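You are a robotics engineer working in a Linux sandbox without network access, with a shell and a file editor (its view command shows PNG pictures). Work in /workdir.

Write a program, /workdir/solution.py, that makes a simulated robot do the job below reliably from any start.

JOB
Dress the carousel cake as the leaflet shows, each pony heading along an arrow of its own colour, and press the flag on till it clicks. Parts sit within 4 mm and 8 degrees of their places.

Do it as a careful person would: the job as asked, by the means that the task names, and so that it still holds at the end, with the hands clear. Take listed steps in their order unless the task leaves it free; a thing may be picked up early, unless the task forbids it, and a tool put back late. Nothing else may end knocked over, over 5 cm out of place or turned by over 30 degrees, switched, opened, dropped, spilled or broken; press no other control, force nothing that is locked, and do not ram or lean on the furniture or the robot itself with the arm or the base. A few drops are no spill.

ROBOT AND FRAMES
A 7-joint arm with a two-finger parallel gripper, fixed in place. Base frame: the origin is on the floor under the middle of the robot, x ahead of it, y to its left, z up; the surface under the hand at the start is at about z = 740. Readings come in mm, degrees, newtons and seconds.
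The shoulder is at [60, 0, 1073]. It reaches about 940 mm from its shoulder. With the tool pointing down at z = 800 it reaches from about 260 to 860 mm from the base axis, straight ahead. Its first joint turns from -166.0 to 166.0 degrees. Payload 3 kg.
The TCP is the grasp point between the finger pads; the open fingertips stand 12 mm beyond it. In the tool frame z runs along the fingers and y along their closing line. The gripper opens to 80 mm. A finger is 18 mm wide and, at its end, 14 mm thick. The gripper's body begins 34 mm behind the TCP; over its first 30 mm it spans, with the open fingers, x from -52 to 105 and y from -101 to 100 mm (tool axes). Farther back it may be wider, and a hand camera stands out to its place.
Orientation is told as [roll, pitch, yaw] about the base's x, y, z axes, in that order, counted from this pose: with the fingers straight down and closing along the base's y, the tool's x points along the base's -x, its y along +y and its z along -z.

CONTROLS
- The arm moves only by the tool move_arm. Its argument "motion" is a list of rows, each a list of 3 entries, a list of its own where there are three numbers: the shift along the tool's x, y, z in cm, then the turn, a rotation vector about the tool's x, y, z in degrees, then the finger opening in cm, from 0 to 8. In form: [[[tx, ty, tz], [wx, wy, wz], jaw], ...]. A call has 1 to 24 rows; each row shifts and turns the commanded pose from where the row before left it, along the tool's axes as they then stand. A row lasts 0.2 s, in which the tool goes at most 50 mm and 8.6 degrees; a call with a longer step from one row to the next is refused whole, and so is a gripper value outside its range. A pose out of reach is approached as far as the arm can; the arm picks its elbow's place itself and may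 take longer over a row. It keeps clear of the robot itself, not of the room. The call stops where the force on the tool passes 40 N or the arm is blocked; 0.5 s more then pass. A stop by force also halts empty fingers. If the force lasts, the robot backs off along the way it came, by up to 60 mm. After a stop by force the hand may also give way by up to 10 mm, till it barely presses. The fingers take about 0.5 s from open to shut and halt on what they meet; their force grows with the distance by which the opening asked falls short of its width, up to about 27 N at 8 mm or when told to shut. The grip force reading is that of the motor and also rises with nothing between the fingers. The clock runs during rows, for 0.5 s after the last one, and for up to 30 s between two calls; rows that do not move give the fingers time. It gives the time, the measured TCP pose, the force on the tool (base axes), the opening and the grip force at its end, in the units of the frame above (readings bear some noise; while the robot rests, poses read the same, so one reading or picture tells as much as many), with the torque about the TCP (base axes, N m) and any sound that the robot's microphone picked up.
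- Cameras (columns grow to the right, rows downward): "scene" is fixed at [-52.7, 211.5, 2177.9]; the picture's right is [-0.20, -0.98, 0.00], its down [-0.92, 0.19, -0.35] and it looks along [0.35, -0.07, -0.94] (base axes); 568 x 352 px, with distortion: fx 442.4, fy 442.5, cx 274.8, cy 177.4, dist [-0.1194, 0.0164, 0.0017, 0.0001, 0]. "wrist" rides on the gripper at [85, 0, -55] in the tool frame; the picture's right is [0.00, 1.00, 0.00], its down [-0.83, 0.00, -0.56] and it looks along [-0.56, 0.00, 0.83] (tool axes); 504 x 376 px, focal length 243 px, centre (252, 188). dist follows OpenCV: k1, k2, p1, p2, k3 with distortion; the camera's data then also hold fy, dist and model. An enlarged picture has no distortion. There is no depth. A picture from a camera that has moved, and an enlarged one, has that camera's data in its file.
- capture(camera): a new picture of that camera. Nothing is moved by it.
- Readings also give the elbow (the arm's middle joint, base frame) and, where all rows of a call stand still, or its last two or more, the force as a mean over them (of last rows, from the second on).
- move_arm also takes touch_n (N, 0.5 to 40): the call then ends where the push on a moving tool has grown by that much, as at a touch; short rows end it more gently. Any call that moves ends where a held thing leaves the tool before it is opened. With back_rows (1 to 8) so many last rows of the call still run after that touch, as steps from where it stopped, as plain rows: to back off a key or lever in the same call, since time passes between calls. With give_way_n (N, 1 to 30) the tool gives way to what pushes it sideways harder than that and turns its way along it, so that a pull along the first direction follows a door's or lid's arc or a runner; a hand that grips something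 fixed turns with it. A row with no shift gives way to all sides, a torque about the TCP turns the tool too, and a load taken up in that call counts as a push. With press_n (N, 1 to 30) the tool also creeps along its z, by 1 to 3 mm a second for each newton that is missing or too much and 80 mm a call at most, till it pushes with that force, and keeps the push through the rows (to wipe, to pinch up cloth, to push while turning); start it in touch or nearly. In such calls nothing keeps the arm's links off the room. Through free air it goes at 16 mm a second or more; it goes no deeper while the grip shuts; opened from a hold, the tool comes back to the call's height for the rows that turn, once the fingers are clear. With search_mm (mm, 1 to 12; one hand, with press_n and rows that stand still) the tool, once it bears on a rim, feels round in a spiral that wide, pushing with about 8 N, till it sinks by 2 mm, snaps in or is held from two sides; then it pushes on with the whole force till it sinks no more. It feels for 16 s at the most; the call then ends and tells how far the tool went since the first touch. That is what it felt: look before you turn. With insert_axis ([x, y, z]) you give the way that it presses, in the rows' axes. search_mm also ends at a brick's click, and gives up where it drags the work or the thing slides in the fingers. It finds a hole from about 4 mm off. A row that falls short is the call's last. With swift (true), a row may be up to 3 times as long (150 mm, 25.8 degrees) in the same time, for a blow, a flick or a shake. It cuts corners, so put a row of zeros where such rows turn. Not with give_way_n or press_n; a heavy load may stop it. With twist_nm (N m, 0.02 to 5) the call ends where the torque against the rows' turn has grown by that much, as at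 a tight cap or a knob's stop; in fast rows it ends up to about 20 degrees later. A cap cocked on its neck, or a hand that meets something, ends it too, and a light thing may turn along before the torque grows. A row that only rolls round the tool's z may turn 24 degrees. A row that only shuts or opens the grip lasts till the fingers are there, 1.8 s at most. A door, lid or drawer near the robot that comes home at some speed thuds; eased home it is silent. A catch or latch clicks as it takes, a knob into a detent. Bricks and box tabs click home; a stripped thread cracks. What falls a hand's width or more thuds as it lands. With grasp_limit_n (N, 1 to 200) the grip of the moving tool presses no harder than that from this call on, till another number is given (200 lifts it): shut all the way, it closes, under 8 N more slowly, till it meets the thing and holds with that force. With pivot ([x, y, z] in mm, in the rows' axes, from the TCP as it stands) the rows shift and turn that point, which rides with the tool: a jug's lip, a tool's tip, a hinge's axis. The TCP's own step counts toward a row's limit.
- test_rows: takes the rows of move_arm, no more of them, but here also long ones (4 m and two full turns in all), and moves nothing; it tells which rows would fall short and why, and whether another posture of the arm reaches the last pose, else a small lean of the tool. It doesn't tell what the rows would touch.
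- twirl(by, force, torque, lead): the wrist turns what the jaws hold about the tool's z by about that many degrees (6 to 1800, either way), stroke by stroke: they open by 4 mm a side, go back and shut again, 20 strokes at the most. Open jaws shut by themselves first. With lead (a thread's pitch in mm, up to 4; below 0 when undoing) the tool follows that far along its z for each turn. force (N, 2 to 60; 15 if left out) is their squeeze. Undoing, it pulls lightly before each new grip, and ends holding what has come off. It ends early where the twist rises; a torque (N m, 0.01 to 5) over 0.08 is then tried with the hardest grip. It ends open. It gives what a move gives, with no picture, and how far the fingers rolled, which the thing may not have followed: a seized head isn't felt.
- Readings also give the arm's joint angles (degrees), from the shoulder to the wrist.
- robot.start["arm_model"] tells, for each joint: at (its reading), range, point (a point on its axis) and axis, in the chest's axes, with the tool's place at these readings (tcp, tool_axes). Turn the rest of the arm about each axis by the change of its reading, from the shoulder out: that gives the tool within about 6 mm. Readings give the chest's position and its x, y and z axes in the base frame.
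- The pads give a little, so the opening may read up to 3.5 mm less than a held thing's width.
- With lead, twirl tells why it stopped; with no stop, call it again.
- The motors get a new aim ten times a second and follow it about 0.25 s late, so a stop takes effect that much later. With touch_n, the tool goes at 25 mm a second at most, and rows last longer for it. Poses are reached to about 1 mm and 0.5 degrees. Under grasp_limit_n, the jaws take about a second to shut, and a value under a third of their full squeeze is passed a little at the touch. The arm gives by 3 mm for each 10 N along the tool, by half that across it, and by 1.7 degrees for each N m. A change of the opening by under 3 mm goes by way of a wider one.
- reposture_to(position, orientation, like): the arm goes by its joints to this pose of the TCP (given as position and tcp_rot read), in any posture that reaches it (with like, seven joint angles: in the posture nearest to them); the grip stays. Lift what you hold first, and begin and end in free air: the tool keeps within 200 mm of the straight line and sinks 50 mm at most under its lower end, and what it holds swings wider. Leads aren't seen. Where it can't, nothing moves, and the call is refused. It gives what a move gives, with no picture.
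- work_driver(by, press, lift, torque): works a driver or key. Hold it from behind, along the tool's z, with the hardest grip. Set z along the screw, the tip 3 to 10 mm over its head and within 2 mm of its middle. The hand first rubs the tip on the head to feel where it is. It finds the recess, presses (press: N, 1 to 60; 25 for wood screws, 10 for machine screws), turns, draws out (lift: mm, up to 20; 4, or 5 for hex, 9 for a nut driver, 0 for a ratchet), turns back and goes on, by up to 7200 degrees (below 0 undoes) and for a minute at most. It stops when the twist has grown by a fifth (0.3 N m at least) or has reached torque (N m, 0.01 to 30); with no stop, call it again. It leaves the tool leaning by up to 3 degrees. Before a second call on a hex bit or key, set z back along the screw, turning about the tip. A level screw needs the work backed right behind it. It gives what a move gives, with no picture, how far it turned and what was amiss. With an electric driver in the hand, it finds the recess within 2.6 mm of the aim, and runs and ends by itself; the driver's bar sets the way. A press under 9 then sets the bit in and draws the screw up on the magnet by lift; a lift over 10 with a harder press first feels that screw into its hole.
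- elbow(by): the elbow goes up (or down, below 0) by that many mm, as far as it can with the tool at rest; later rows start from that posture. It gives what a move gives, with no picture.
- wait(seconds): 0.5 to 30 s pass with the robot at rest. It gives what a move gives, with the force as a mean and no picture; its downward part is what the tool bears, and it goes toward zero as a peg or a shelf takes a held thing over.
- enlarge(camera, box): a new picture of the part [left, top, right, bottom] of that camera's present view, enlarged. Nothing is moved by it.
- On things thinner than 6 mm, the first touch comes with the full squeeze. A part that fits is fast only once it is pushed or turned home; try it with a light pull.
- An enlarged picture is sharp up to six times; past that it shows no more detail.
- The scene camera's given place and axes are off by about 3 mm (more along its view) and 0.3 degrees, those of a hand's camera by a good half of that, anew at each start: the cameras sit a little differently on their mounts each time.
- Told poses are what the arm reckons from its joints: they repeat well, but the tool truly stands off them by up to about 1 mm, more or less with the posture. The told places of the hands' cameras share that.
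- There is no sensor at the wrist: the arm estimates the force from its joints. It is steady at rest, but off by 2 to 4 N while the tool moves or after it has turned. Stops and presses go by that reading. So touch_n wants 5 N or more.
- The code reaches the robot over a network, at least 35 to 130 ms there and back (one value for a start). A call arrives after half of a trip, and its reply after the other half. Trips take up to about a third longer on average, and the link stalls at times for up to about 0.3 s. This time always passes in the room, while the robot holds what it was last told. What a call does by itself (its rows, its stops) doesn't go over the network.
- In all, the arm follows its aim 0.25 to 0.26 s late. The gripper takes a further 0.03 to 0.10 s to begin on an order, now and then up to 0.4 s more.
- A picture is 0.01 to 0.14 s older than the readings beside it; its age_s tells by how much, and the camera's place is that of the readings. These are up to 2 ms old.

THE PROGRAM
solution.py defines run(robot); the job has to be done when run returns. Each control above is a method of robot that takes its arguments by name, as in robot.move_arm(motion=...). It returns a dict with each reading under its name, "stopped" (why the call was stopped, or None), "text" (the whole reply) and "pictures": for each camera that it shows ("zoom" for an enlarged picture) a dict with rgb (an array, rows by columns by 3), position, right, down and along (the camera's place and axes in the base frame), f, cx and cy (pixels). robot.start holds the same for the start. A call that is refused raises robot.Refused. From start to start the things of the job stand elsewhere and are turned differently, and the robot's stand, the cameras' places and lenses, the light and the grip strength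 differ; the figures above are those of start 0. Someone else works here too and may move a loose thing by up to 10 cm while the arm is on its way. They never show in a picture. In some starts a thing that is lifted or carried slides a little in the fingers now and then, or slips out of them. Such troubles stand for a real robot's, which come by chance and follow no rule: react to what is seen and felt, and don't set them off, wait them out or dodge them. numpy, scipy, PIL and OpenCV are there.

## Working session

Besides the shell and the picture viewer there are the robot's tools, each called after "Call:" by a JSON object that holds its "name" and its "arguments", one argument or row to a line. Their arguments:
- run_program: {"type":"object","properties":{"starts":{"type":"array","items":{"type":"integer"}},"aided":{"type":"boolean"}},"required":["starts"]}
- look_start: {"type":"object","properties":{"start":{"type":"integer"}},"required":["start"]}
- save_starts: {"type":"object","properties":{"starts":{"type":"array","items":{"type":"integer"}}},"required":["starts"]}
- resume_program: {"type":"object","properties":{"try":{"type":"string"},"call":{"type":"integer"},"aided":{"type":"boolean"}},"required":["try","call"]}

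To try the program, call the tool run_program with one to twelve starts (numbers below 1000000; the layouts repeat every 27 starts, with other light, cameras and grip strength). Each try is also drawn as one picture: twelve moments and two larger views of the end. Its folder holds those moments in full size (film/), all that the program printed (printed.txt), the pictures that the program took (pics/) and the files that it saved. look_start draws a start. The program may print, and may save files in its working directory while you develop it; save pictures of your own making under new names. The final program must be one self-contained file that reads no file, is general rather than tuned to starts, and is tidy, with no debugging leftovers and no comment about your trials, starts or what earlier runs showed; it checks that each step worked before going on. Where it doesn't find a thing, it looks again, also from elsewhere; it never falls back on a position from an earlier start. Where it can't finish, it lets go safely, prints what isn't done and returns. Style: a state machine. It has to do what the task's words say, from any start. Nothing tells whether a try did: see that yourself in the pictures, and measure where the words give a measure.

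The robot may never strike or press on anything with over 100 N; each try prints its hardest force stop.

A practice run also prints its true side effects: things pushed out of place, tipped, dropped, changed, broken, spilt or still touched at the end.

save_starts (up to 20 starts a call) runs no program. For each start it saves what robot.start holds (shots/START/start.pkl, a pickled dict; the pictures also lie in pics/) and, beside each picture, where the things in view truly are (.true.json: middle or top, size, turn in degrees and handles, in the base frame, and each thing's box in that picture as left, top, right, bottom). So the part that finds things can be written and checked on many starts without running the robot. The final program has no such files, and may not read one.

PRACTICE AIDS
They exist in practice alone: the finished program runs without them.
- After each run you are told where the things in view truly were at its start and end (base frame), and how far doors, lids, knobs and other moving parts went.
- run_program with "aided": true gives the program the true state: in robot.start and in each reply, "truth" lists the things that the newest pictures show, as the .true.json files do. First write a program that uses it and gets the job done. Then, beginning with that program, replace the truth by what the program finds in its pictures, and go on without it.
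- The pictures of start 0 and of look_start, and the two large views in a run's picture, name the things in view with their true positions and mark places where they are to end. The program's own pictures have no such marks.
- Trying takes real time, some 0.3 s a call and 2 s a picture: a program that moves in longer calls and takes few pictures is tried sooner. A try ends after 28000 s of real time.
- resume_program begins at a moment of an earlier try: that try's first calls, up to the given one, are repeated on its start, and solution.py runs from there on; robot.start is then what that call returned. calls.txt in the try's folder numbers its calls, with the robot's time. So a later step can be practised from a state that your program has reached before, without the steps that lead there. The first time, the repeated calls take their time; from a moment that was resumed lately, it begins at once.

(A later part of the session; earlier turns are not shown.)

```bash
cd /workdir && cat src/a_geometry.py src/b_planning.py
```

```text
"""Dress the carousel cake: pole, ponies, candy sticks, canopy, bead and flag, in the leaflet's order.

Lengths are in mm and angles in degrees, in the robot's base frame unless a name says otherwise.
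"""
import copy
import enum
import functools
import itertools

import cv2
import numpy as np
from scipy import ndimage
from scipy.optimize import least_squares
from scipy.spatial.transform import Rotation

# ----------------------------------------------------------------------------------------------
# Sizes of the kit
# ----------------------------------------------------------------------------------------------
TABLE_Z = 740.0
BOARD_THICKNESS = 12.0
BOARD_HALF = (143.0, 440.0)
CAKE_HEIGHT = 78.0
RING_RADIUS = 70.0
HOLE_DEPTH = 26.0
TAB_DEPTH = 14.0
POLE_LENGTH = 222.0
POLE_SHOULDER = 162.0
STICK_LENGTH = 135.0
CANOPY_HEIGHT = 72.0
BEAD_HEIGHT = 20.0
FLAG_HEIGHT = 68.0
PONY_OUTLINE = np.array([
    (-13, 0), (13, 0), (13, 14), (17.8, 14), (17.8, 17.7), (13.8, 19), (12.9, 29.7), (16, 35), (17, 42.9), (22, 39.9),
    (24.7, 42.3), (24.95, 45.4), (18, 54.5), (17.5, 58.5), (16.2, 59.2), (13.9, 56.6), (8.9, 55.4), (5, 49.7),
    (2.3, 41.65), (-6.2, 41.6), (-13, 43.4), (-17, 42), (-21.3, 44.05), (-24.9, 39.6), (-25, 29.5), (-22.3, 29.3),
    (-20.7, 37.2), (-17.6, 34), (-16, 28), (-16.5, 20), (-17.8, 17.7), (-17.8, 14), (-13, 14)])

UP = np.array([0.0, 0.0, 1.0])
TOOL_DOWN = np.diag([-1.0, 1.0, -1.0])


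# ----------------------------------------------------------------------------------------------
# Geometry
# ----------------------------------------------------------------------------------------------
def heading(angle):
    """The level unit vector at this angle from the base's x."""
    angle = np.radians(angle)
    return np.stack([np.cos(angle), np.sin(angle), np.zeros_like(angle)], -1)


def bearing(vector):
    return np.degrees(np.arctan2(vector[..., 1], vector[..., 0]))


def wrap(angle, period=360.0):
    return (angle + period / 2) % period - period / 2


def unit(vector):
    return vector / np.maximum(np.linalg.norm(vector, axis=-1, keepdims=True), 1e-9)


def rotation(vector):
    return Rotation.from_rotvec(vector, degrees=True).as_matrix()


def rotation_vector(matrix):
    return Rotation.from_matrix(matrix).as_rotvec(degrees=True)


def pose(position=(0, 0, 0), axes=None):
    result = np.eye(4)
    result[:3, 3] = position
    if axes is not None:
        result[:3, :3] = axes
    return result


def upright(position, yaw=0.0):
    return pose(position, rotation(UP * yaw))


def tool_pose(position, yaw, pitch=0.0, roll=0.0):
    """A pose of the tool; with a positive pitch the hand leans along the yaw and its camera rises."""
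    return pose(position, Rotation.from_euler('xyz', [roll, pitch, yaw], degrees=True).as_matrix() @ TOOL_DOWN)


def shifted(frame, shift):
    result = np.array(frame)
    result[..., :3, 3] += shift
    return result


def inverse(frame):
    return np.linalg.inv(frame)


def transform(frame, points):
    return points @ np.swapaxes(frame[..., :3, :3], -1, -2) + frame[..., None, :3, 3]


def place_of(frame):
    return frame[..., :3, 3]


def yaw_of(frame):
    return bearing(frame[..., :3, 0])


def tilt_of(frame):
    return np.degrees(np.arccos(np.clip(frame[..., 2, 2], -1, 1)))


def distance(first, second):
    return np.linalg.norm(place_of(first) - place_of(second), axis=-1)


def angle_between(first, second):
    return np.linalg.norm(rotation_vector(first[:3, :3].T @ second[:3, :3]))


def circle(radius, height, count):
    return heading(np.arange(count) * 360.0 / count) * radius + UP * height


def along_outline(corners, spacing, closed=True):
    """Points spaced along a polygon, with the direction of the side that each lies on."""
    points, directions = [], []
    for start, end in zip(corners, np.roll(corners, -1, 0) if closed else corners[1:]):
        count = max(1, int(round(np.linalg.norm(end - start) / spacing)))
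        points.append(start + np.outer((np.arange(count) + 0.5) / count, end - start))
        directions.append(np.tile(unit(end - start), (count, 1)))
    return np.vstack(points), np.vstack(directions)


def in_xz(points, y=0.0):
    return np.column_stack([points[:, 0], np.full(len(points), y), points[:, 1]])


# ----------------------------------------------------------------------------------------------
# Solid shapes, as rows of balls (x, y, z, radius) in each thing's own frame
# ----------------------------------------------------------------------------------------------
def balls(points, radius):
    return np.column_stack([points, np.full(len(points), float(radius))])


def rod(bottom, top, radius):
    heights = np.linspace(bottom + radius, top - radius, int((top - bottom) / radius) + 1)
    return balls(np.outer(heights, UP), radius)


def hoops(*rings):
    return np.vstack([balls(circle(radius, height, int(radius * 6.3 / size) + 1), size)
                      for radius, height, size in rings])


def slab(xs, ys, z, size):
    return balls(np.array([(x, y, z) for x in np.arange(xs[0], xs[1] + 1, size)
                           for y in np.arange(ys[0], ys[1] + 1, size)]), size)


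def placed(frame, shape):
    return np.column_stack([transform(frame, shape[:, :3]), shape[:, 3]])


SHAPES = {
    'cake': hoops((94, 76, 6), (88, 62, 10), (88, 45, 10), (88, 30, 10), (92, 14, 10), (110, 5, 6),
                  (76, 66, 12), (58, 66, 12), (40, 66, 12), (20, 66, 12)),
    'pole': np.vstack([rod(0, POLE_SHOULDER + 4, 8), rod(POLE_SHOULDER, POLE_LENGTH, 4)]),
    'tip': rod(-11, 0, 4),
    'stand': slab((-14, 14), (-14, 14), 13, 9.3),
    'stick': rod(0, STICK_LENGTH, 5),
    'pony': np.vstack([balls(in_xz(along_outline(PONY_OUTLINE, 5)[0], y), 0.5) for y in (-3.5, 3.5)]),
    'canopy': np.vstack([hoops((87, 6, 6), (87, 16, 6), (72, 20, 8), (58, 26, 8), (44, 32, 8), (28, 39, 8)),
                         rod(40, CANOPY_HEIGHT + 2, 13)]),
    'bead': balls(np.array([[0, 0, BEAD_HEIGHT / 2]]), 12.5),
    'flag': np.vstack([rod(-2, 29, 8), rod(24, FLAG_HEIGHT, 3),
                       balls(in_xz(np.array([(7, 55), (7, 42), (17, 52), (17, 45), (27, 48.5), (35, 48.5)])), 3)]),
}


def furniture(board):
    """The board's two pegs and the leaflet on its easel behind it, as balls."""
    rise, across = np.meshgrid(np.arange(0, 301, 15.0), np.arange(-520, -99, 15.0))
    sheet = np.column_stack([163 + 0.52 * rise.ravel(), across.ravel(), 0.86 * rise.ravel() - BOARD_THICKNESS - 4])
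    pegs = [rod(0, 13, 4) + (x, -181, 0, 0) for x in (-6, -86)]
    return placed(board, np.vstack([balls(sheet, 11), *pegs]))


# ----------------------------------------------------------------------------------------------
# The arm's kinematics and its room to move
# ----------------------------------------------------------------------------------------------
LINKS = ((0, 0, 0), (0, 0, -90), (0, 316, 90), (82.5, 0, 90), (-82.5, 384, -90), (0, 0, 90), (88, 0, 90))
JOINT_SIGN = np.array([1, 1, 1, -1, 1, -1, 1.0])
JOINT_ZERO = np.array([0, 0, 0, 0, 0, 180, 45.0])
FLANGE_TO_TOOL = upright((0, 0, 207), 135.0)
LINK_BALLS = {
    2: [(0, 0, -60, 62), (82, 40, 0, 64)],
    3: [(0, 0, 0, 64), (0, 0, 55, 64), (-82, 100, 0, 62)],
    4: [(0, 0, -250, 60), (0, 15, -200, 58), (0, 55, -165, 45), (0, 78, -125, 38), (0, 88, -90, 38),
        (0, 92, -55, 40), (0, 82, 0, 58), (0, 35, 0, 54)],
    5: [(0, 0, 10, 56), (45, 10, 10, 54), (88, -10, 0, 50), (88, 40, 0, 50)],
}
# Parts of the hand in the tool's frame: middle, half sizes, and widening in x per mm towards the wrist.
HAND_BOXES = np.array([
    (0, 0, -70, 25.5, 102, 36, 0.17), (-40, 0, -62, 12, 15, 19, 0), (91, 0, -63, 18, 15, 17, 0),
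    (52, 0, -80, 26, 6, 14, 0), (0, 0, -135, 45, 45, 30, 0), (0, -65, -128, 40, 26, 22, 0),
    (0, 72, -114, 8, 32, 10, 0)])
CORNERS = np.array(list(itertools.product((-1.0, 1.0), repeat=3)))
SWIVELS = (0.0, -0.2, 0.2, -0.4, 0.4, -0.6, 0.6)


def hand_boxes(opening):
    fingers = [(0, side * (opening / 2 + offset), z, width, thickness, length, 0) for side in (-1, 1)
               for offset, z, width, thickness, length in ((7, 3, 9, 7, 9), (11, -10, 10, 8, 5), (16, -24, 11, 9, 10))]
    return np.vstack([HAND_BOXES, fingers])


def finger_tips(opening):
    return balls(np.array([(0, side * (opening / 2 + 7), 15) for side in (-1, 1)]), 4)


def hand_corners(opening):
    boxes = hand_boxes(opening)
    offsets = CORNERS[None] * boxes[:, None, 3:6]
    offsets[..., 0] -= CORNERS[None, :, 0] * offsets[..., 2] * boxes[:, None, 6]
    return (boxes[:, None, :3] + offsets).reshape(-1, 3)


def hand_gap(tool, opening, obstacles):
    """The least distance from the hand to these balls."""
    local = (obstacles[:, :3] - tool[:3, 3]) @ tool[:3, :3]
    near = np.linalg.norm(local + UP * 70, axis=1) < 175
    if not near.any():
        return 50.0
    boxes = hand_boxes(opening)
    offset = local[near, None, :] - boxes[None, :, :3]
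    outside = np.abs(offset) - boxes[None, :, 3:6]
    outside[..., 0] += np.clip(offset[..., 2], -boxes[:, 5], boxes[:, 5]) * boxes[:, 6]
    gaps = np.linalg.norm(np.maximum(outside, 0), axis=2) + np.minimum(outside.max(2), 0)
    return min(50.0, (gaps.min(1) - obstacles[near, 3]).min())


def ball_gap(movers, obstacles):
    """The least distance between each set of balls in movers (sets, balls, 4) and the obstacles."""
    if not len(obstacles):
        return np.full(len(movers), 200.0)
    flat = movers.reshape(-1, 4)
    square = ((flat[:, :3] ** 2).sum(1)[:, None] + (obstacles[:, :3] ** 2).sum(1)
              - 2 * flat[:, :3] @ obstacles[:, :3].T)
    gaps = (np.sqrt(np.maximum(square, 0)) - obstacles[:, 3]).min(1) - flat[:, 3]
    return gaps.reshape(len(movers), -1).min(1)


class Kinematics:
    """Forward and inverse kinematics for many postures at once."""

    def __init__(self, start):
        model = start['arm_model']
        self.shoulder = np.array(start['chest position']) + model['point'][0]
        self.low, self.high = np.array(model['range'], float).T
        self.fixed = [pose((a, 0, 0), rotation([twist, 0, 0])) @ pose((0, 0, d)) for a, d, twist in LINKS]

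    def frames(self, joints):
        angles = np.radians(np.atleast_2d(joints) * JOINT_SIGN + JOINT_ZERO)
        turn = np.tile(np.eye(4), angles.shape + (1, 1))
        turn[..., 0, 0] = turn[..., 1, 1] = np.cos(angles)
        turn[..., 1, 0] = np.sin(angles)
        turn[..., 0, 1] = -turn[..., 1, 0]
        frame, result = pose(self.shoulder), []
        for index, fixed in enumerate(self.fixed):
            frame = frame @ fixed @ turn[:, index]
            result.append(frame)
        return np.stack(result + [frame @ FLANGE_TO_TOOL], 1)

    def tool(self, joints):
        return self.frames(joints)[:, 7]

    def link_balls(self, joints):
        frames = self.frames(joints)
        shapes = {link: np.array(rows, float) for link, rows in LINK_BALLS.items()}
        centres = np.concatenate([transform(frames[:, link], rows[:, :3]) for link, rows in shapes.items()], 1)
        radii = np.concatenate([rows[:, 3] for rows in shapes.values()])
        return np.dstack([centres, np.tile(radii, (len(centres), 1))])

    def margin(self, joints):
        """How far the postures are from a joint's end, or from a stretched, folded or sidelong elbow."""
        limits = np.minimum(joints - self.low, self.high - joints).min(-1)
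        return np.minimum.reduce([limits, joints[..., 3] - 32, 173 - joints[..., 3], 80 - np.abs(joints[..., 2])])

    def solve(self, tools, joints, swivel=None, rounds=12):
        """Postures near the given ones that reach the tool poses; swivel leans the plane of the elbow."""
        joints = np.array(joints, float)
        for count in range(rounds + 1):
            frames = self.frames(joints)
            axes = frames[:, :7, :3, 2] * JOINT_SIGN[:, None]
            miss = np.hstack([(place_of(tools) - place_of(frames[:, 7])) / 300,
                              np.radians(rotation_vector(tools[:, :3, :3] @ frames[:, 7, :3, :3].swapaxes(1, 2)))])
            slope = np.dstack([np.cross(axes, place_of(frames[:, 7:] - frames[:, :7])) / 300, axes])
            if count == rounds:
                return joints, np.abs(miss).max(1) < 0.002
            if swivel is not None:
                lean = np.cross(axes, axes[:, 3:4])[..., 2] * (np.arange(7) < 3)
                miss = np.column_stack([miss, swivel - axes[:, 3, 2]])
                slope = np.dstack([slope, lean])
            normal = slope.swapaxes(1, 2) @ slope + 2e-4 * np.eye(miss.shape[1])
            step = np.degrees(slope @ np.linalg.solve(normal, miss[..., None]))[..., 0]
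            joints += step * np.minimum(1, 20 / (np.abs(step).max(1, keepdims=True) + 1e-9))

    def postures(self, tools, swivels=SWIVELS):
        """All postures that reach the tool poses: (index of the pose, joints, swivel)."""
        wrist = place_of(tools) - 207 * tools[:, :3, 2] - self.shoulder
        seeds = np.tile([0, 10, 0, 110, 0, 60, 0.0], (len(tools), 1))
        seeds[:, 0] = bearing(wrist)
        seeds[:, 6] = seeds[:, 0] - bearing(tools[:, :3, 1]) + 90
        level, _ = self.solve(tools, seeds, 0.0, 14)
        index = np.repeat(np.arange(len(tools)), len(swivels))
        swivel = np.tile(swivels, len(tools))
        joints, reached = self.solve(tools[index], level[index], swivel, 14)
        middle = (self.low + self.high) / 2
        joints = middle + wrap(joints - middle)
        good = reached & (self.margin(joints) > 4)
        return index[good], joints[good], swivel[good]


class Approach:
    """A straight way from a hover pose to a working pose, with the postures along it."""

    def __init__(self, index, tools, joints, cost):
        self.index, self.tools, self.joints, self.cost = index, tools, joints, cost

    @property
    def goal(self):
        return self.tools[0]

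    @property
    def ceiling(self):
        return self.tools[-1, 2, 3]

    @property
    def hover(self):
        return self.joints[-1]


def crowding(gap, least, wanted):
    """A cost that rises as a gap shrinks from what is wanted, and is endless below the least."""
    return np.where(gap < least, np.inf, 10 * np.clip((wanted - gap) / (wanted - least), 0, 1) ** 2)


class Planner:
    """Chooses postures and ways that keep the hand, the arm and the load off everything known."""

    def __init__(self, start):
        self.kinematics = Kinematics(start)
        self.board = None
        self.surveyed = False
        self.things = {}

    def put(self, name, kind, frame):
        self.things[name] = placed(frame, SHAPES[kind])

    def imagining(self, things):
        """A planner for the same room with other things in it."""
        other = copy.copy(self)
        other.things = things
        return other

    def obstacles(self, ignore=()):
        shapes = [shape for name, shape in self.things.items() if name not in ignore]
        return np.vstack(shapes + [np.zeros((0, 4))])

    def room_gap(self, points, radii=0.0):
        """The least distance from each set of points to table, board and wall, or to where unseen things may be."""
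        if self.board is None:
            return (points[..., 2] - radii - TABLE_Z - 280).min(-1)
        local = transform(inverse(self.board), points)
        over_board = (np.abs(local[..., :2]) < np.add(BOARD_HALF, 4)).all(-1)
        floor = local[..., 2] + (np.where(over_board, 0, BOARD_THICKNESS) if self.surveyed else -POLE_LENGTH)
        return (np.minimum(floor, 345 - local[..., 0]) - radii).min(-1)

    def hand_gaps(self, tools, opening, obstacles):
        gaps = np.array([hand_gap(tool, opening, obstacles) for tool in tools])
        corners = transform(tools, hand_corners(opening))
        fingers = len(HAND_BOXES) * len(CORNERS)
        return np.minimum(gaps, np.minimum(self.room_gap(corners[:, :fingers]),
                                           self.room_gap(corners[:, fingers:]) + 10))

    def arm_gaps(self, joints, obstacles):
        links = self.kinematics.link_balls(joints)
        tall = obstacles[obstacles[:, 2] + obstacles[:, 3] > (links[..., 2] - links[..., 3]).min() - 60]
        return np.minimum(ball_gap(links, tall), self.room_gap(links[..., :3], links[..., 3]))

    def approaches(self, goals, lift, opening, ignore=(), least=2.5):
        """For each goal that can be come to from straight above, the way with the best posture."""
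        goals, obstacles = np.array(goals), self.obstacles(ignore)
        rises = np.unique(np.minimum(np.r_[0, 10, 22, 36:lift + 25:25], lift))
        costs = np.full(len(goals), np.inf)
        for index, goal in enumerate(goals):
            if self.hand_gaps(goal[None], opening, obstacles)[0] >= least:
                column = np.array([shifted(goal, UP * rise) for rise in rises])
                costs[index] = crowding(self.hand_gaps(column, opening, obstacles).min(), least, 16)
        free = np.flatnonzero(np.isfinite(costs))
        if not len(free):
            return []
        which, joints, swivel = self.kinematics.postures(goals[free])
        if not len(which):
            return []
        which, track, good = free[which], [joints], np.ones(len(which), bool)
        for rise in rises[1:]:
            joints, reached = self.kinematics.solve(shifted(goals[which], UP * rise), joints, rounds=3)
            track.append(joints)
            good &= reached
        track = np.stack(track, 1)
        cost = (costs[which] + 4 * np.abs(swivel) + 0.5 * crowding(self.kinematics.margin(track).min(1), 4, 25)
                + 0.3 * crowding(np.abs(track[..., 4]).max(1) * -1.0, -150, -50))
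        best = {}
        for row in np.argsort(cost):
            index = which[row]
            if good[row] and cost[row] < (best[index].cost if index in best else np.inf):
                total = cost[row] + crowding(self.arm_gaps(track[row], obstacles).min(), 8, 45)
                if total < (best[index].cost if index in best else np.inf):
                    column = np.array([shifted(goals[index], UP * rise) for rise in rises])
                    best[index] = Approach(index, column, track[row], total)
        return sorted(best.values(), key=lambda approach: approach.cost)

    def gaps_on_way(self, start, end, opening, load):
        count = int(np.abs(end - start).max() / 2.5) + 3
        joints = start + np.outer(np.linspace(0, 1, count), end - start)
        tools, obstacles = self.kinematics.tool(joints), self.obstacles()
        gaps = np.minimum(self.hand_gaps(tools, opening, obstacles), self.arm_gaps(joints, obstacles))
        if load is not None:
            carried = np.dstack([transform(tools, load[:, :3]), np.tile(load[:, 3], (count, 1))])
            high = obstacles[obstacles[:, 2] + obstacles[:, 3] > carried[..., 2].min() - 60]
            gaps = np.minimum(gaps, np.minimum(ball_gap(carried, high), self.room_gap(carried[..., :3], load[:, 3])))
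        return gaps, place_of(tools)

    def raised(self, joints, height):
        """A posture like this one with the tool at least this high, drawn in if the arm needs it."""
        tool = self.kinematics.tool(joints)[0]
        inward = -heading(bearing(place_of(tool) - self.kinematics.shoulder))
        for pull in (0, 60, 130, 200):
            goal = shifted(tool, UP * max(0, height - tool[2, 3]) + inward * pull)
            result, reached = self.kinematics.solve(goal[None], joints[None])
            if reached[0] and self.kinematics.margin(result[0]) > 3:
                return result[0]
        return joints

    def route(self, start, end, opening, load):
        """Postures to pass through on a clear way between two postures, or None."""
        ways = [[end]]
        for height in (1120, 1200, 1280):
            first, last = self.raised(start, height), self.raised(end, height)
            ways += [[last, end], [first, end], [self.raised((start + end) / 2, height), end], [first, last, end]]
        best, best_room = None, 0.0
        for way in ways:
            legs = [self.gaps_on_way(a, b, opening, load) for a, b in zip([start] + way, way)]
            gaps, points = (np.concatenate(part) for part in zip(*legs))
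            slack = [gaps[i] - 3 + 0.15 * np.linalg.norm(points - points[i], axis=1) for i in (0, -1)]
            room = (gaps - np.minimum(30, np.minimum(*slack))).min()
            if room >= 0:
                return way
            if gaps.min() > min(8, gaps[0] - 1, gaps[-1] - 1) and (best is None or room > best_room):
                best, best_room = way, room
        return best
```

```bash
cd /workdir && cat src/c_arm.py src/d1_pictures.py
```

```text
# ----------------------------------------------------------------------------------------------
# Moving the arm
# ----------------------------------------------------------------------------------------------
class Trouble(Exception):
    """A step did not work out."""


class Dropped(Trouble):
    """The held part has left the fingers."""


class NoWay(Trouble):
    """The arm has no clear way to a posture."""


class Arm:
    """Moves the tool and keeps track of the pose that it was last told to hold."""

    def __init__(self, robot, planner):
        self.robot, self.planner = robot, planner
        self.reading = robot.start
        self.aim = self.tool
        self.jaw = min(self.opening, 80.0)
        self.load = None
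        self.held_width = None
        self.column = None
        self.sounds = ''

    @property
    def tool(self):
        roll, pitch, yaw = self.reading['tcp_rot']
        return tool_pose(self.reading['position'], yaw, pitch, roll)

    @property
    def joints(self):
        return np.array(self.reading['joint angles'], float)

    @property
    def opening(self):
        return self.reading['opening']

    @property
    def holding(self):
        return self.held_width is not None

    def _take(self, reading):
        """Keeps a reply and tells whether the call ran to its end."""
        self.reading = reading
        self.sounds += str(reading.get('heard') or '')
        if self.holding and self.opening < 0.4 * self.held_width:
            self.aim, self.load, self.held_width = self.tool, None, None
            raise Dropped('the part slipped out of the fingers')
        return not reading['stopped']

    def move(self, goal, step=40.0, rest=0, **options):
        """Goes straight to a pose; False if the call was stopped on the way."""
        start = self.aim
        shift = place_of(goal) - place_of(start)
        turn = rotation_vector(start[:3, :3].T @ goal[:3, :3])
        count = int(max(1, np.ceil(np.linalg.norm(shift) / step), np.ceil(np.linalg.norm(turn) / 7)))
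        rows = [[(shift @ start[:3, :3] @ rotation(turn * index / count) / count / 10).tolist(),
                 (turn / count).tolist(), self.jaw / 10] for index in range(count)]
        rows += [[[0, 0, 0], [0, 0, 0], self.jaw / 10]] * rest
        self.aim = np.array(goal)
        for first in range(0, len(rows), 24):
            if not self._take(self.robot.move_arm(motion=rows[first:first + 24], **options)):
                way = unit(shift)
                got = (place_of(self.tool) - place_of(start)) @ way
                self.aim = shifted(goal, way * got - shift)
                if np.linalg.norm(turn) > 2 or np.linalg.norm(place_of(self.aim) - place_of(self.tool)) > 4:
                    self.aim = self.tool
                return False
        return True

    def move_freely(self, goal, step=40.0):
        if not self.move(goal, step):
            raise Trouble(f'the arm was stopped: {self.reading["stopped"]}')

    def corrected(self, goal, point=(0, 0, 0)):
        """The pose to ask for so that a point riding with the tool gets to where it is in the goal pose."""
        point = np.array([point], float)
        miss = (transform(self.aim, point) - transform(self.tool, point))[0]
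        return shifted(goal, np.clip(miss, -3, 3))

    def set_jaw(self, opening):
        self.jaw = float(opening)
        self._take(self.robot.move_arm(motion=[[[0, 0, 0], [0, 0, 0], self.jaw / 10]] * 2))

    def release(self, opening):
        self.load = self.held_width = None
        self.set_jaw(opening)

    def repose(self, joints):
        """Goes by the joints to a posture, in legs short enough to stay on the checked way."""
        start = self.joints
        count = int(np.abs((joints - start) / [35, 35, 45, 35, 60, 45, 100]).max()) + 1
        for share in np.arange(1, count + 1) / count:
            posture = start + share * (joints - start)
            self.aim = self.planner.kinematics.tool(posture)[0]
            angles = Rotation.from_matrix(self.aim[:3, :3] @ TOOL_DOWN).as_euler('xyz', degrees=True)
            try:
                arrived = self._take(self.robot.reposture_to(
                    position=place_of(self.aim).tolist(), orientation=angles.tolist(), like=posture.tolist()))
            except self.robot.Refused:
                goal, self.aim = self.aim, self.tool
                arrived = self.move(goal, 25)
            if not arrived:
                self.aim = self.tool
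                raise Trouble(f'the arm was stopped: {self.reading["stopped"]}')

    def rise(self, height):
        """Goes straight up until the TCP is this high, or as far as the arm reaches."""
        if height > self.aim[2, 3] + 1:
            self.move(shifted(self.aim, UP * (height - self.aim[2, 3])), 25)

    def leave_column(self):
        if self.column:
            self.rise(self.column.ceiling)
        self.column = None

    def travel(self, approach):
        """Goes to the top of an approach, from where it can move straight down and up."""
        self.leave_column()
        way = self.planner.route(self.joints, approach.hover, max(self.opening, self.jaw), self.load)
        if way is None:
            raise NoWay('no clear way for the arm')
        for posture in way:
            if np.abs(posture - self.joints).max() > 0.3:
                self.repose(posture)
        self.column = approach


# ----------------------------------------------------------------------------------------------
# Pictures
# ----------------------------------------------------------------------------------------------
def ramp(values, low, high):
    return np.clip((values - low) / (high - low), 0, 1)


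def sample(image, pixels):
    """The image's values at pixel coordinates of shape (rows, columns, 2)."""
    if not pixels.size:
        return np.zeros(pixels.shape[:2] + image.shape[2:], np.float32)
    return cv2.remap(image, (pixels - 0.5).astype(np.float32), None, cv2.INTER_LINEAR, borderMode=cv2.BORDER_REPLICATE)


class Picture:
    """A picture from the hand's camera; the mounting's error, as far as it is known, is shared between pictures."""

    def __init__(self, data, mounting, tool, opening):
        self.rgb, self.mounting, self.tool, self.opening = data['rgb'], mounting, tool, opening
        axes = np.column_stack([data['right'], data['down'], data['along']])
        self.told = pose(data['position'], Rotation.from_matrix(axes).as_matrix())
        self.focal = np.array([data['f'], data.get('fy', data['f'])], float)
        self.distortion = data.get('dist')
        self.centre = np.array([data['cx'], data['cy']], float)
        self.size = np.array(self.rgb.shape[1::-1])
        self.grains = {}

    @property
    def frame(self):
        return self.told @ self.mounting

    @property
    def eye(self):
        return place_of(self.frame)

    def scale_at(self, points):
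        """Pixels per mm at these points."""
        return self.focal[0] / np.maximum((points - self.eye) @ self.frame[:3, 2], 1)

    def project(self, points, frame=None):
        """Pixel coordinates of points; those that the lens cannot see land far outside."""
        frame = self.frame if frame is None else frame
        local = (np.asarray(points, float) - frame[:3, 3]) @ frame[:3, :3]
        plane = local[..., :2] / np.maximum(local[..., 2:], 1e-3)
        if self.distortion is not None:
            k1, k2, p1, p2, k3 = self.distortion
            square = np.minimum((plane ** 2).sum(-1, keepdims=True), 2.0)
            plane = (plane * (1 + square * (k1 + square * (k2 + square * k3)) + 2 * (plane @ [p2, p1])[..., None])
                     + square * [p2, p1])
        return np.clip(plane * self.focal + self.centre, -1e4, 1e4)

    def clear(self):
        """Where the picture shows the room rather than its border or the fingers."""
        mask = np.zeros(self.rgb.shape[:2], np.uint8)
        mask[3:-3, 3:-3] = 1
        corners = hand_corners(self.opening + 5).reshape(-1, len(CORNERS), 3)
        for box in corners[len(HAND_BOXES):]:
            cv2.fillConvexPoly(mask, cv2.convexHull(self.project(transform(self.tool, box)).astype(np.int32)), 0)
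        return mask.astype(bool)

    def look_up(self, image, pixels):
        cells = np.clip(pixels, 0, self.size - 1).astype(int)
        return image[cells[..., 1], cells[..., 0]]

    def shows(self, pixels):
        return self.look_up(self.clear, pixels)

    def opponent(self):
        """Brightness and two colour differences, lightly smoothed."""
        mix = np.array([(0.33, 0.34, 0.33), (1.0, -1.0, 0.0), (0.0, 0.8, -0.8)], np.float32)
        return cv2.GaussianBlur(self.rgb.astype(np.float32) @ mix.T, (0, 0), 0.7)

    def tints(self):
        """How rosy and how warm each pixel is, whatever its brightness, and its lightness."""
        mix = np.array([(1, -2, 1), (1, 0, -1), (0, 1, 0)], np.float32)
        return np.log(cv2.GaussianBlur(self.rgb.astype(np.float32), (0, 0), 0.6) + 6) @ mix.T

    def paints(self):
        """How well each pixel fits the paints of the kit, from 0 to 1."""
        rosy, warm, light = cv2.split(self.tints)
        relief = light - cv2.GaussianBlur(light, (0, 0), 0.025 * self.focal[0])
        cool = ramp(warm, 0.6, 0.3) * ramp(np.abs(rosy), 0.4, 0.25)
        return {'pink': ramp(rosy, 0.2, 0.5),
                'yellow': ramp(rosy, -0.42, -0.65) * ramp(warm, 1.1, 1.45),
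                'blue': cool,
                'white': cool * ramp(relief, -0.2, -0.05),
                'green': ramp(rosy + warm, -0.2, -0.5) * ramp(rosy, -0.2, -0.45),
                'dark': ramp(relief, -0.1, -0.3)}

    def grain(self, blur):
        """The direction across the edges near each pixel, as a complex number of twice its angle."""
        blur = 1.25 ** round(np.log(max(blur, 0.5)) / np.log(1.25))
        if blur not in self.grains:
            across, down = (cv2.Sobel(self.opponent, cv2.CV_32F, dx, 1 - dx) / 8 for dx in (1, 0))
            energy = (across ** 2 + down ** 2).sum(2) + (0.025 * (self.opponent[..., 0] + 25)) ** 2
            field = np.dstack([(across ** 2 - down ** 2).sum(2) / energy, 2 * (across * down).sum(2) / energy])
            field = cv2.GaussianBlur(field, (0, 0), blur) - cv2.GaussianBlur(field, (0, 0), 4 * blur)
            self.grains[blur] = field[..., 0] + 1j * field[..., 1]
        return self.grains[blur]


class Camera:
    """Aims the hand's camera and takes pictures, whole or enlarged round a place."""

    def __init__(self, robot, arm):
        self.robot, self.arm = robot, arm
        self.mounting = np.eye(4)
        self.lens = self._picture(robot.start['pictures']['wrist'])
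        self.on_tool = inverse(arm.tool) @ self.lens.told

    def _picture(self, data):
        return Picture(data, self.mounting, self.arm.tool, self.arm.opening)

    def whole(self):
        return self._picture(self.robot.capture(camera='wrist')['pictures']['wrist'])

    def enlarged(self, points):
        """A picture that just holds these points."""
        size = self.lens.size
        pixels = np.clip(self.lens.project(points, self.arm.tool @ self.on_tool), 0, size)
        low, high = pixels.min(0), pixels.max(0)
        half = size * np.clip(((high - low + 8) / size).max(), 1 / 6, 1) / 2
        if half[0] > 0.45 * size[0]:
            return self.whole()
        middle = np.clip((low + high) / 2, half, size - half)
        box = [int(round(value)) for value in (*(middle - half), *(middle + half))]
        return self._picture(self.robot.enlarge(camera='wrist', box=box)['pictures']['zoom'])

    def close_up(self, kind, frame, margin, below=0.0):
        """A picture of a thing with a margin round it, and with more room along its axis below it."""
        shape = np.vstack([SHAPES[kind], SHAPES[kind] - (0, 0, below, 0)])
        offsets = np.vstack([np.eye(3), -np.eye(3)])[:, None] * (shape[:, 3:] + margin)
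        return self.enlarged(transform(frame, (shape[:, :3] + offsets).reshape(-1, 3)))

    def viewing_pose(self, target, away, yaw, pitch):
        """The tool pose from which the camera looks at a target so far away."""
        tool = tool_pose((0, 0, 0), yaw, pitch)
        camera = tool @ self.on_tool
        return shifted(tool, target - camera[:3, 2] * away - place_of(camera))

    def aim_at(self, target, away, yaw, pitch):
        """Brings the camera to look at a target, as nearly as wished as the arm can; False if it cannot at all."""
        changes = list(itertools.product((0, 90), (0, 20, -20, 45, -45, 90, -90), (0, -15, 15, -30)))
        poses = [self.viewing_pose(target, *np.add((away, yaw, pitch), change)) for change in changes]
        ways = self.arm.planner.approaches(poses, 0, 80, least=25)
        ways.sort(key=lambda way: way.cost + np.abs(changes[way.index]) @ (0.12, 0.25, 0.33))
        for way in ways[:4]:
            try:
                self.arm.travel(way)
            except NoWay:
                continue
            if self.arm.jaw < 80:
                self.arm.set_jaw(80)
            return True
        return False
```

```bash
cd /workdir && cat src/d2_models.py src/d3_fitting.py src/d4_measuring.py
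```

```text
# ----------------------------------------------------------------------------------------------
# What the things look like: the edges that each shows to an eye, in the thing's own frame
# ----------------------------------------------------------------------------------------------
def ring(radius, height, spacing=1.5):
    """Points on a level circle, with its direction at each."""
    points = circle(radius, height, int(6.3 * radius / spacing))
    return points, unit(np.cross(UP, points))


def joined(edges):
    return tuple(np.vstack(column) for column in zip(*edges))


class Marks:
    """Edges that lie on a surface."""

    def __init__(self, *edges):
        self.lines = joined(edges)

    def edges(self, eye):
        return self.lines

    def holds(self, points):
        return np.zeros(points.shape[:-1], bool)


class Turned:
    """A solid turned about z; the profile lists (radius, height) from the bottom up."""

    def __init__(self, profile, spacing=1.5):
        self.profile = np.array(profile, float)
        samples, directions = along_outline(self.profile, spacing, closed=False)
        steep = directions[:, 1] > 0.05
        self.samples, self.normals = samples[steep], directions[steep, ::-1] * [1, -1]

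    def edges(self, eye):
        (radius, height), (outward, upward) = self.samples.T, self.normals.T
        cosine = (radius - upward / outward * (eye[2] - height)) / max(np.hypot(*eye[:2]), 1e-6)
        edges = []
        for side in (-1, 1):
            level = heading(bearing(eye) + side * np.degrees(np.arccos(np.clip(cosine, -1, 1))))
            points = level * radius[:, None] + np.outer(height, UP)
            directions = unit(np.cross(level * outward[:, None] + np.outer(upward, UP), eye - points))
            edges.append((points[np.abs(cosine) < 1], directions[np.abs(cosine) < 1]))
        return joined(edges)

    def holds(self, points):
        radius = np.interp(points[..., 2], self.profile[:, 1], self.profile[:, 0], left=0, right=0)
        return np.hypot(points[..., 0], points[..., 1]) < radius - 0.3


class Ball:
    """A ball on the z axis, cut off above and below at a distance from its middle."""

    def __init__(self, radius, height, cut=np.inf):
        self.radius, self.middle, self.cut = radius, UP * height, cut

    def edges(self, eye):
        sight = eye - self.middle
        sine = self.radius / np.linalg.norm(sight)
        across = unit(np.cross(sight, [0.01, 1, 0]))
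        axes = np.array([across, np.cross(unit(sight), across), unit(sight)])
        points, directions = ring(self.radius * np.sqrt(1 - sine ** 2), self.radius * sine, 1.0)
        points, directions = points @ axes, directions @ axes
        whole = np.abs(points[:, 2]) < self.cut
        return points[whole] + self.middle, directions[whole]

    def holds(self, points):
        offsets = points - self.middle
        return (np.linalg.norm(offsets, axis=-1) < self.radius - 0.3) & (np.abs(offsets[..., 2]) < self.cut - 0.1)


class Plate:
    """An outline in the x-z plane, given a thickness along y."""

    def __init__(self, outline, thickness, spacing=1.5):
        self.outline, self.half = np.array(outline, float), thickness / 2
        points, directions = along_outline(self.outline, spacing)
        self.faces = [(in_xz(points, y), in_xz(directions)) for y in (-self.half, self.half)]
        self.across = np.linspace(0.35 - self.half, self.half - 0.35, int(thickness / 0.55))
        self.sides = np.diff(self.outline @ [1, 1j], append=self.outline[0] @ [1, 1j])
        self.origin = self.outline.min(0) - 1
        mask = np.zeros(((self.outline.max(0) + 1 - self.origin) * 8).astype(int)[::-1], np.uint8)
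        cv2.fillPoly(mask, [((self.outline - self.origin) * 8).astype(np.int32)], 1)
        self.mask = ndimage.binary_erosion(mask, iterations=2).T

    def edges(self, eye):
        facing = (((eye[::2] - self.outline) @ [1, 1j]) / self.sides).imag > 0
        sharp = np.abs(np.angle(self.sides / np.roll(self.sides, 1), deg=True)) > 25
        corners = self.outline[sharp | (facing != np.roll(facing, 1))]
        return joined(self.faces + [(in_xz(corners, y), np.tile([0, 1.0, 0], (len(corners), 1))) for y in self.across])

    def holds(self, points):
        cells = np.clip((points[..., ::2] - self.origin) * 8, 0, np.array(self.mask.shape) - 1).astype(int)
        return self.mask[cells[..., 0], cells[..., 1]] & (np.abs(points[..., 1]) < self.half - 0.1)


def visible_edges(pieces, eye):
    """The edges of the pieces that none of them hides from the eye."""
    points, directions = joined([piece.edges(eye) for piece in pieces])
    ray = points[:, None] + unit(eye - points)[:, None] * (0.5 * np.arange(28) ** 1.6)[:, None]
    hidden = np.any([piece.holds(ray).any(1) for piece in pieces], 0)
    return points[~hidden], directions[~hidden]


ARROW = np.array([(-20, -8.5), (13.9, -8.5), (13.9, -13), (27.5, 0), (13.9, 13), (13.9, 8.5), (-20, 8.5)])
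SLOT = np.array([(-13.5, -4.5), (13.5, -4.5), (13.5, 4.5), (-13.5, 4.5)])


def on_icing(outline, index):
    """An outline given along an arrow, in the cake's frame."""
    arrow = upright(heading(60.0 * index) * RING_RADIUS + UP * CAKE_HEIGHT, 60 * index + 90)
    return transform(arrow, np.pad(outline, ((0, 0), (0, 1))))


def icing_marks():
    edges = [ring(12.1, CAKE_HEIGHT, 2.5)]
    for index in range(6):
        points, directions = ring(9.2, CAKE_HEIGHT, 2.5)
        edges += [(points + heading(60.0 * index + 30) * RING_RADIUS, directions),
                  along_outline(on_icing(ARROW, index), 2.5)]
    return Marks(*edges)


def spiral(start):
    """One edge of a red stripe on a candy stick."""
    heights = np.arange(4.0, 132, 1.5)
    outward = heading((heights - start) * 360 / STRIPE_LEAD)
    return outward * 4.92 + np.outer(heights, UP), unit(np.cross(UP, outward) * 31 / STRIPE_LEAD + UP)


def on_roof(angles, radii):
    """Points on the canopy's cone."""
    return heading(angles) * radii[..., None] + UP * (49.8 - (radii[..., None] - 12.9) * 0.455)


STRIPE_LEAD = 41.5
PONY_ICING = [
    (-15.8, 19), (-10.9, 19), (-10, 29.5), (-2, 27.7), (6.8, 28.5), (8, 19), (12.9, 19), (12, 29.9), (15.2, 35.2),
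    (16.3, 43.8), (21.9, 40.9), (24, 42.4), (24, 45.3), (17.1, 54.2), (16.5, 58), (14.3, 55.6), (9.5, 54.7), (5.8, 49.4),
    (3, 40.9), (-6.2, 40.75), (-13, 42.55), (-17, 41.1), (-21.1, 43.1), (-24.1, 39.2), (-24.1, 29.9), (-22.5, 30.3),
    (-21.2, 38), (-16.9, 34.3), (-15.1, 28)]
SADDLE = [(-11.5, 40.2), (-10.5, 36.6), (-7.7, 33.8), (-4, 32.9), (-0.3, 33.8), (2.5, 36.6), (3.5, 40.2)]
MANE = [(2.9, 42), (3.9, 40.4), (5.7, 41), (8.5, 48), (12.4, 52.8), (11.9, 54.6), (9.9, 54.7), (5.5, 49.4)]
LOOKS = {
    'board': [Marks(along_outline(CORNERS[[0, 2, 6, 4]] * (*BOARD_HALF, 0), 12))],
    'cake': [icing_marks()],
    'pole': [Turned([(6.5, 0), (7.9, 1.5), (7.9, 161.8), (3.95, 161.81), (3.95, 218.8), (2.5, 221.8)], 2.5),
             Marks(ring(7.9, 1.5, 0.5), ring(7.9, 161.8, 0.7), ring(3.95, 161.8, 0.7), ring(2.5, 221.8, 0.5))],
    'tip': [Turned([(3.95, -11), (3.95, -3), (2.5, 0)], 0.3), Marks(ring(2.5, 0, 0.4))],
    'stick': [Turned([(3.4, 0), (4.92, 1.5), (4.92, 132.3), (3.5, 135.3)], 2.5),
              Marks(ring(4.92, 1.5, 0.4), ring(3.5, 135.3, 0.3),
                    *[spiral(start + turn * STRIPE_LEAD) for start in (15.1, 22.5) for turn in (0, 0.5)])],
    'pony': [Plate(PONY_OUTLINE, 6.44, 2.5), Plate(PONY_ICING, 7.9, 2.5), Plate(SADDLE, 8.8), Plate(MANE, 8.8)],
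    'canopy': [Turned([(90.85, 14.3), (12.9, 49.8), (12.9, 71.7)]),
               Marks(ring(90.85, 14.3, 5), ring(12.9, 49.8), ring(12.9, 71.7), ring(5.1, 71.7, 1),
                     *[along_outline(on_roof(np.full(2, angle), np.array([16, 90])), 5, closed=False)
                       for angle in np.arange(0.0, 360, 30)])],
    'bead': [Ball(12.45, 9.85, 10), Marks(ring(5.1, 19.85, 0.7))],
    'flag': [Turned([(7.9, 0), (7.9, 21), (1.95, 24.5), (1.95, 62)]), Ball(3.4, 64.3),
             Marks(ring(7.9, 0, 1), ring(7.9, 21, 1)), Plate([(2, 37.2), (37.9, 48.5), (2, 60.2)], 1.3)],
}


# ----------------------------------------------------------------------------------------------
# Laying a thing's edges onto the edges in pictures
# ----------------------------------------------------------------------------------------------
NOTHING = np.zeros((0, 4))


def hidden_by(blockers, eye, points):
    """Which points lie behind one of the balls."""
    rays, offsets = unit(points - eye), blockers[:, :3] - eye
    along = rays @ offsets.T
    passing = (offsets ** 2).sum(1) - along ** 2 < blockers[:, 3] ** 2
    return (passing & (along > 0) & (along + blockers[:, 3] < np.linalg.norm(points - eye, axis=1)[:, None])).any(1)


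class Outline:
    """The edges that a thing in some frame shows in a picture, and the picture's edges beside them."""

    def __init__(self, picture, kind, frame, blockers=NOTHING):
        self.picture = picture
        points, directions = visible_edges(LOOKS[kind], transform(inverse(frame), picture.eye[None])[0])
        world = transform(frame, points)
        pixels = picture.project(world)
        along = picture.project(transform(frame, points + 0.1 * directions)) - pixels
        length = np.linalg.norm(along, axis=1) / (0.1 * picture.scale_at(world))
        good = picture.shows(pixels) & (length > 0.25) & ~hidden_by(blockers, picture.eye, world)
        self.points, self.directions, self.pixels = points[good], directions[good], pixels[good]
        self.normals = unit(along[good])[:, ::-1] * [1, -1]
        self.share = good.sum() / max(1, (length > 0.25).sum())
        self.scale = picture.scale_at(world).mean() if len(world) else 1.0
        self.found = self.strength = None

    def search(self, reach):
        """Finds the best edge within so many pixels on the normal through each point."""
        steps = np.arange(-np.ceil(reach) - 1.5, np.ceil(reach) + 1.6, 0.5)
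        line = self.pixels[:, None] + self.normals[:, None] * steps[:, None]
        beside = self.normals[:, None, ::-1] * [1.2, -1.2]
        strips = np.array([sample(self.picture.opponent, line + side * beside) for side in range(-2, 3)])
        colours = strips.mean(0)
        slope = np.linalg.norm(colours[:, 2:] - colours[:, :-2], axis=2)
        peaks = (slope[:, 1:-1] >= slope[:, 2:]) & (slope[:, 1:-1] > slope[:, :-2])
        askew = np.linalg.norm(strips[3:].mean(0) - strips[:2].mean(0), axis=2)[:, 2:-2] / 3.6
        floor = 0.02 * (colours[:, 2:-2, 0] + 20)
        strength = peaks * slope[:, 1:-1] ** 2 / (slope[:, 1:-1] ** 2 + 4 * askew ** 2 + floor ** 2)
        worth = strength * slope[:, 1:-1] ** 0.25 * np.exp(-0.8 * (steps[2:-2] / reach) ** 2)
        best, rows = worth.argmax(1), np.arange(len(line))
        before, peak, after = (slope[rows, best + shift] for shift in range(3))
        offset = steps[best + 2] + 0.25 * np.clip((after - before) / np.maximum(2 * peak - before - after, 1e-6), -1, 1)
        self.strength = strength[rows, best]
        self.found = self.pixels + self.normals * offset[:, None]
        return self

    def misses(self, frame, camera=None):
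        """How many pixels each edge of the thing lies from the edge found for it."""
        return ((self.picture.project(transform(frame, self.points), camera) - self.found) * self.normals).sum(1)

    def agreement(self, frames, slack):
        """How well the picture's edges run along these ones in each of many frames, give or take slack mm."""
        grain = self.picture.grain(slack * self.scale)
        chosen = slice(None, None, 1 + len(self.points) // 130)
        pixels = self.picture.project(transform(frames, self.points[chosen]))
        along = self.picture.project(transform(frames, (self.points + 0.1 * self.directions)[chosen])) - pixels
        expected = -np.exp(2j * np.arctan2(along[..., 1], along[..., 0]))
        return ((self.picture.look_up(grain, pixels) * expected.conj()).real * self.picture.shows(pixels)).mean(1)


def settle(misses, weights, values, spreads, tolerance):
    """Values near zero, in units of their spreads, that make most of the misses small."""
    now = misses(values)
    slopes = np.column_stack([(misses(values + step) - now) / 0.01 if step.any() else 0 * now
                              for step in np.diag(spreads) * 0.01])
    change = np.zeros(len(values))
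    for _ in range(8):
        trust = weights / (1 + ((now + slopes @ change) / tolerance) ** 2) ** 1.5 / tolerance ** 2
        normal = slopes.T @ (slopes * trust[:, None]) + np.eye(len(values))
        change = -np.linalg.solve(normal, slopes.T @ (trust * now) + values / np.maximum(spreads, 1e-9))
    return values + change * spreads


def displacement(values):
    """The pose for three shifts and a rotation vector."""
    return pose(values[:3], rotation(values[3:]))


class Sighting:
    """A frame for a thing, with the share of its edges that the pictures bear out."""

    def __init__(self, frame, support):
        self.frame, self.support = frame, support


def fitted(pictures, kind, frame, spreads, pivot=None, blockers=NOTHING, reaches=(2.5, 1.5, 0.9, 0.6)):
    """Lays a thing's edges onto the pictures; it may shift and turn along the pivot's axes by about the spreads."""
    pivot = pose(place_of(frame)) if pivot is None else pivot
    values, spreads, rest = np.zeros(6), np.array(spreads, float), inverse(pivot) @ frame

    def moved(by):
        return pivot @ displacement(by) @ rest

    def outlines(reach):
        drawn = [Outline(picture, kind, moved(values), blockers) for picture in pictures]
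        return [outline.search(max(1.5, reach * outline.scale)) for outline in drawn if outline.share > 0.2]

    for reach in reaches:
        seen = outlines(reach)
        if not seen:
            return Sighting(frame, 0.0)
        tolerance = np.concatenate([np.full(len(o.points), max(0.6, 0.25 * reach * o.scale)) for o in seen])
        values = settle(lambda by: np.concatenate([outline.misses(moved(by)) for outline in seen]),
                        0.2 * np.concatenate([outline.strength for outline in seen]), values, spreads, tolerance)
    borne = [o.strength * np.exp(-0.5 * (o.misses(moved(values)) / (0.6 + 0.06 * o.scale)) ** 2) for o in outlines(0.4)]
    return Sighting(moved(values), np.concatenate(borne).mean() if borne else 0.0)


def displacements(*ranges):
    """The poses for all combinations of three shifts and three turns."""
    values = np.array(list(itertools.product(*[np.atleast_1d(entry) for entry in ranges])), float)
    frames = np.tile(np.eye(4), (len(values), 1, 1))
    frames[:, :3, 3], frames[:, :3, :3] = values[:, :3], rotation(values[:, 3:])
    return frames


def span(reach, step):
    return np.arange(-np.floor(reach / step), np.floor(reach / step) + 1) * step


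def likeliest(pictures, kind, starts, moves, slack, count, blockers=NOTHING):
    """The few distinct frames, out of all moves from all starts, in which a thing best agrees with the pictures."""
    frames, score = np.array(starts)[:, None] @ moves, np.zeros((len(starts), len(moves)))
    for (index, start), picture in itertools.product(enumerate(starts), pictures):
        outline = Outline(picture, kind, start, blockers)
        if outline.share > 0.2:
            score[index] += outline.agreement(frames[index], slack)
    frames, score = frames.reshape(-1, 4, 4), score.ravel()
    marks = transform(frames, SHAPES[kind][::max(1, len(SHAPES[kind]) // 6), :3] + [3, 0, 0])
    chosen = []
    while len(chosen) < count and np.isfinite(score.max()):
        chosen.append(frames[score.argmax()])
        score[np.linalg.norm(marks - marks[score.argmax()], axis=2).max(1) < 1.5 + 2 * slack] = -np.inf
    return chosen


def best_of(sightings):
    return max(sightings, key=lambda sighting: sighting.support, default=Sighting(np.eye(4), 0.0))


# ----------------------------------------------------------------------------------------------
# Measuring a thing whose place is roughly known
# ----------------------------------------------------------------------------------------------
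# How far each kind may be turned about its own axis unnoticed, and the step in which to search for that.
SPIN_SEARCH = {'cake': (4, 1), 'pole': (0, 1), 'tip': (0, 1), 'stick': (90, 12), 'pony': (4, 2), 'canopy': (15, 1.5), 'bead': (0, 1),
               'flag': (18, 3)}
SLIDE_EVIDENCE = 0.06


def measure_standing(pictures, kind, frame, reach=4.0, lean=0.0, blockers=NOTHING):
    """Finds a thing within reach of where it is thought to stand."""
    spin, step = SPIN_SEARCH[kind]
    slack = max(0.5, reach / 8)
    shifts = span(reach, 1.6 * slack)
    moves = displacements(shifts, shifts, 0, 0, 0, span(spin, step))
    spreads = (2, 2, 0.5, lean, lean, spin / 3)
    return best_of(fitted(pictures, kind, start, spreads, start, blockers, (1.5 + slack, 1.2, 0.8, 0.6))
                   for start in likeliest(pictures, kind, [frame], moves, slack, 4, blockers))


def measure_held(picture, kind, frame):
    """Finds the part between the fingers, where it may have slid and tipped in the plane of the pads."""
    axis = frame[:3, 2]
    across = unit(np.cross(picture.tool[:3, 1], axis))
    height = (place_of(picture.tool) - place_of(frame)) @ axis
    pivot = inverse(frame) @ pose(place_of(frame) + axis * height, np.column_stack([across, np.cross(axis, across), axis]))
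    tilt, spin = {'bead': (30, 0), 'flag': (12, 18), 'canopy': (8, 14)}.get(kind, (12, 0))

    def guesses(start, slack, count, *ranges):
        return likeliest([picture], kind, [start], pivot @ displacements(*ranges) @ inverse(pivot), slack, count)

    def settled(start, spreads):
        return fitted([picture], kind, start, spreads, start @ pivot, reaches=(0.9, 0.6, 0.4))

    tight, loose = (0.5, 1, 0.4, 0.5, 0.15, 1), (1.5, 1, 1.5, 0.5, tilt / 8, 2)
    still = best_of(settled(start, tight) for start in guesses(
        frame, 0.3, 4, span(1.6, 0.4), span(2.4, 0.3), span(1, 0.5), 0, 0, span(spin, 2)))
    rough = guesses(still.frame, 0.7, 8, span(6, 1), span(1, 1), np.arange(-32, 4, 1.2), 0, span(tilt, tilt / 8), 0)
    fine = (span(1.2, 0.4), span(0.8, 0.4), span(1.5, 0.5), 0, span(tilt / 6, tilt / 12), span(spin / 2, 2))
    slid = best_of(settled(start, loose) for guess in rough + [still.frame] for start in guesses(guess, 0.3, 2, *fine))
    return slid if slid.support > still.support + SLIDE_EVIDENCE else still


def calibrated(pictures, cake):
    """Fits the cake's frame and the hand camera's mounting to views from several sides; returns the frame."""
    mounting, values = pictures[0].mounting, np.zeros(10)
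    spreads = np.array([5, 5, 0.6, 3, 1, 1, 2.5, 0.12, 0.12, 0.12])

    def misses(by):
        return np.concatenate([outline.misses(cake @ upright(by[:3], by[3]), outline.picture.told @ displacement(by[4:]))
                               for outline in outlines])

    mounting[:] = np.eye(4)
    for reach in (8, 6, 4, 3, 2, 2):
        outlines = [Outline(picture, 'cake', cake @ upright(values[:3], values[3])).search(reach) for picture in pictures]
        weights = 0.05 * np.concatenate([outline.strength for outline in outlines])
        values = settle(misses, weights, values, spreads, reach / 3)
        mounting[:] = displacement(values[4:])
    return cake @ upright(values[:3], values[3])
```

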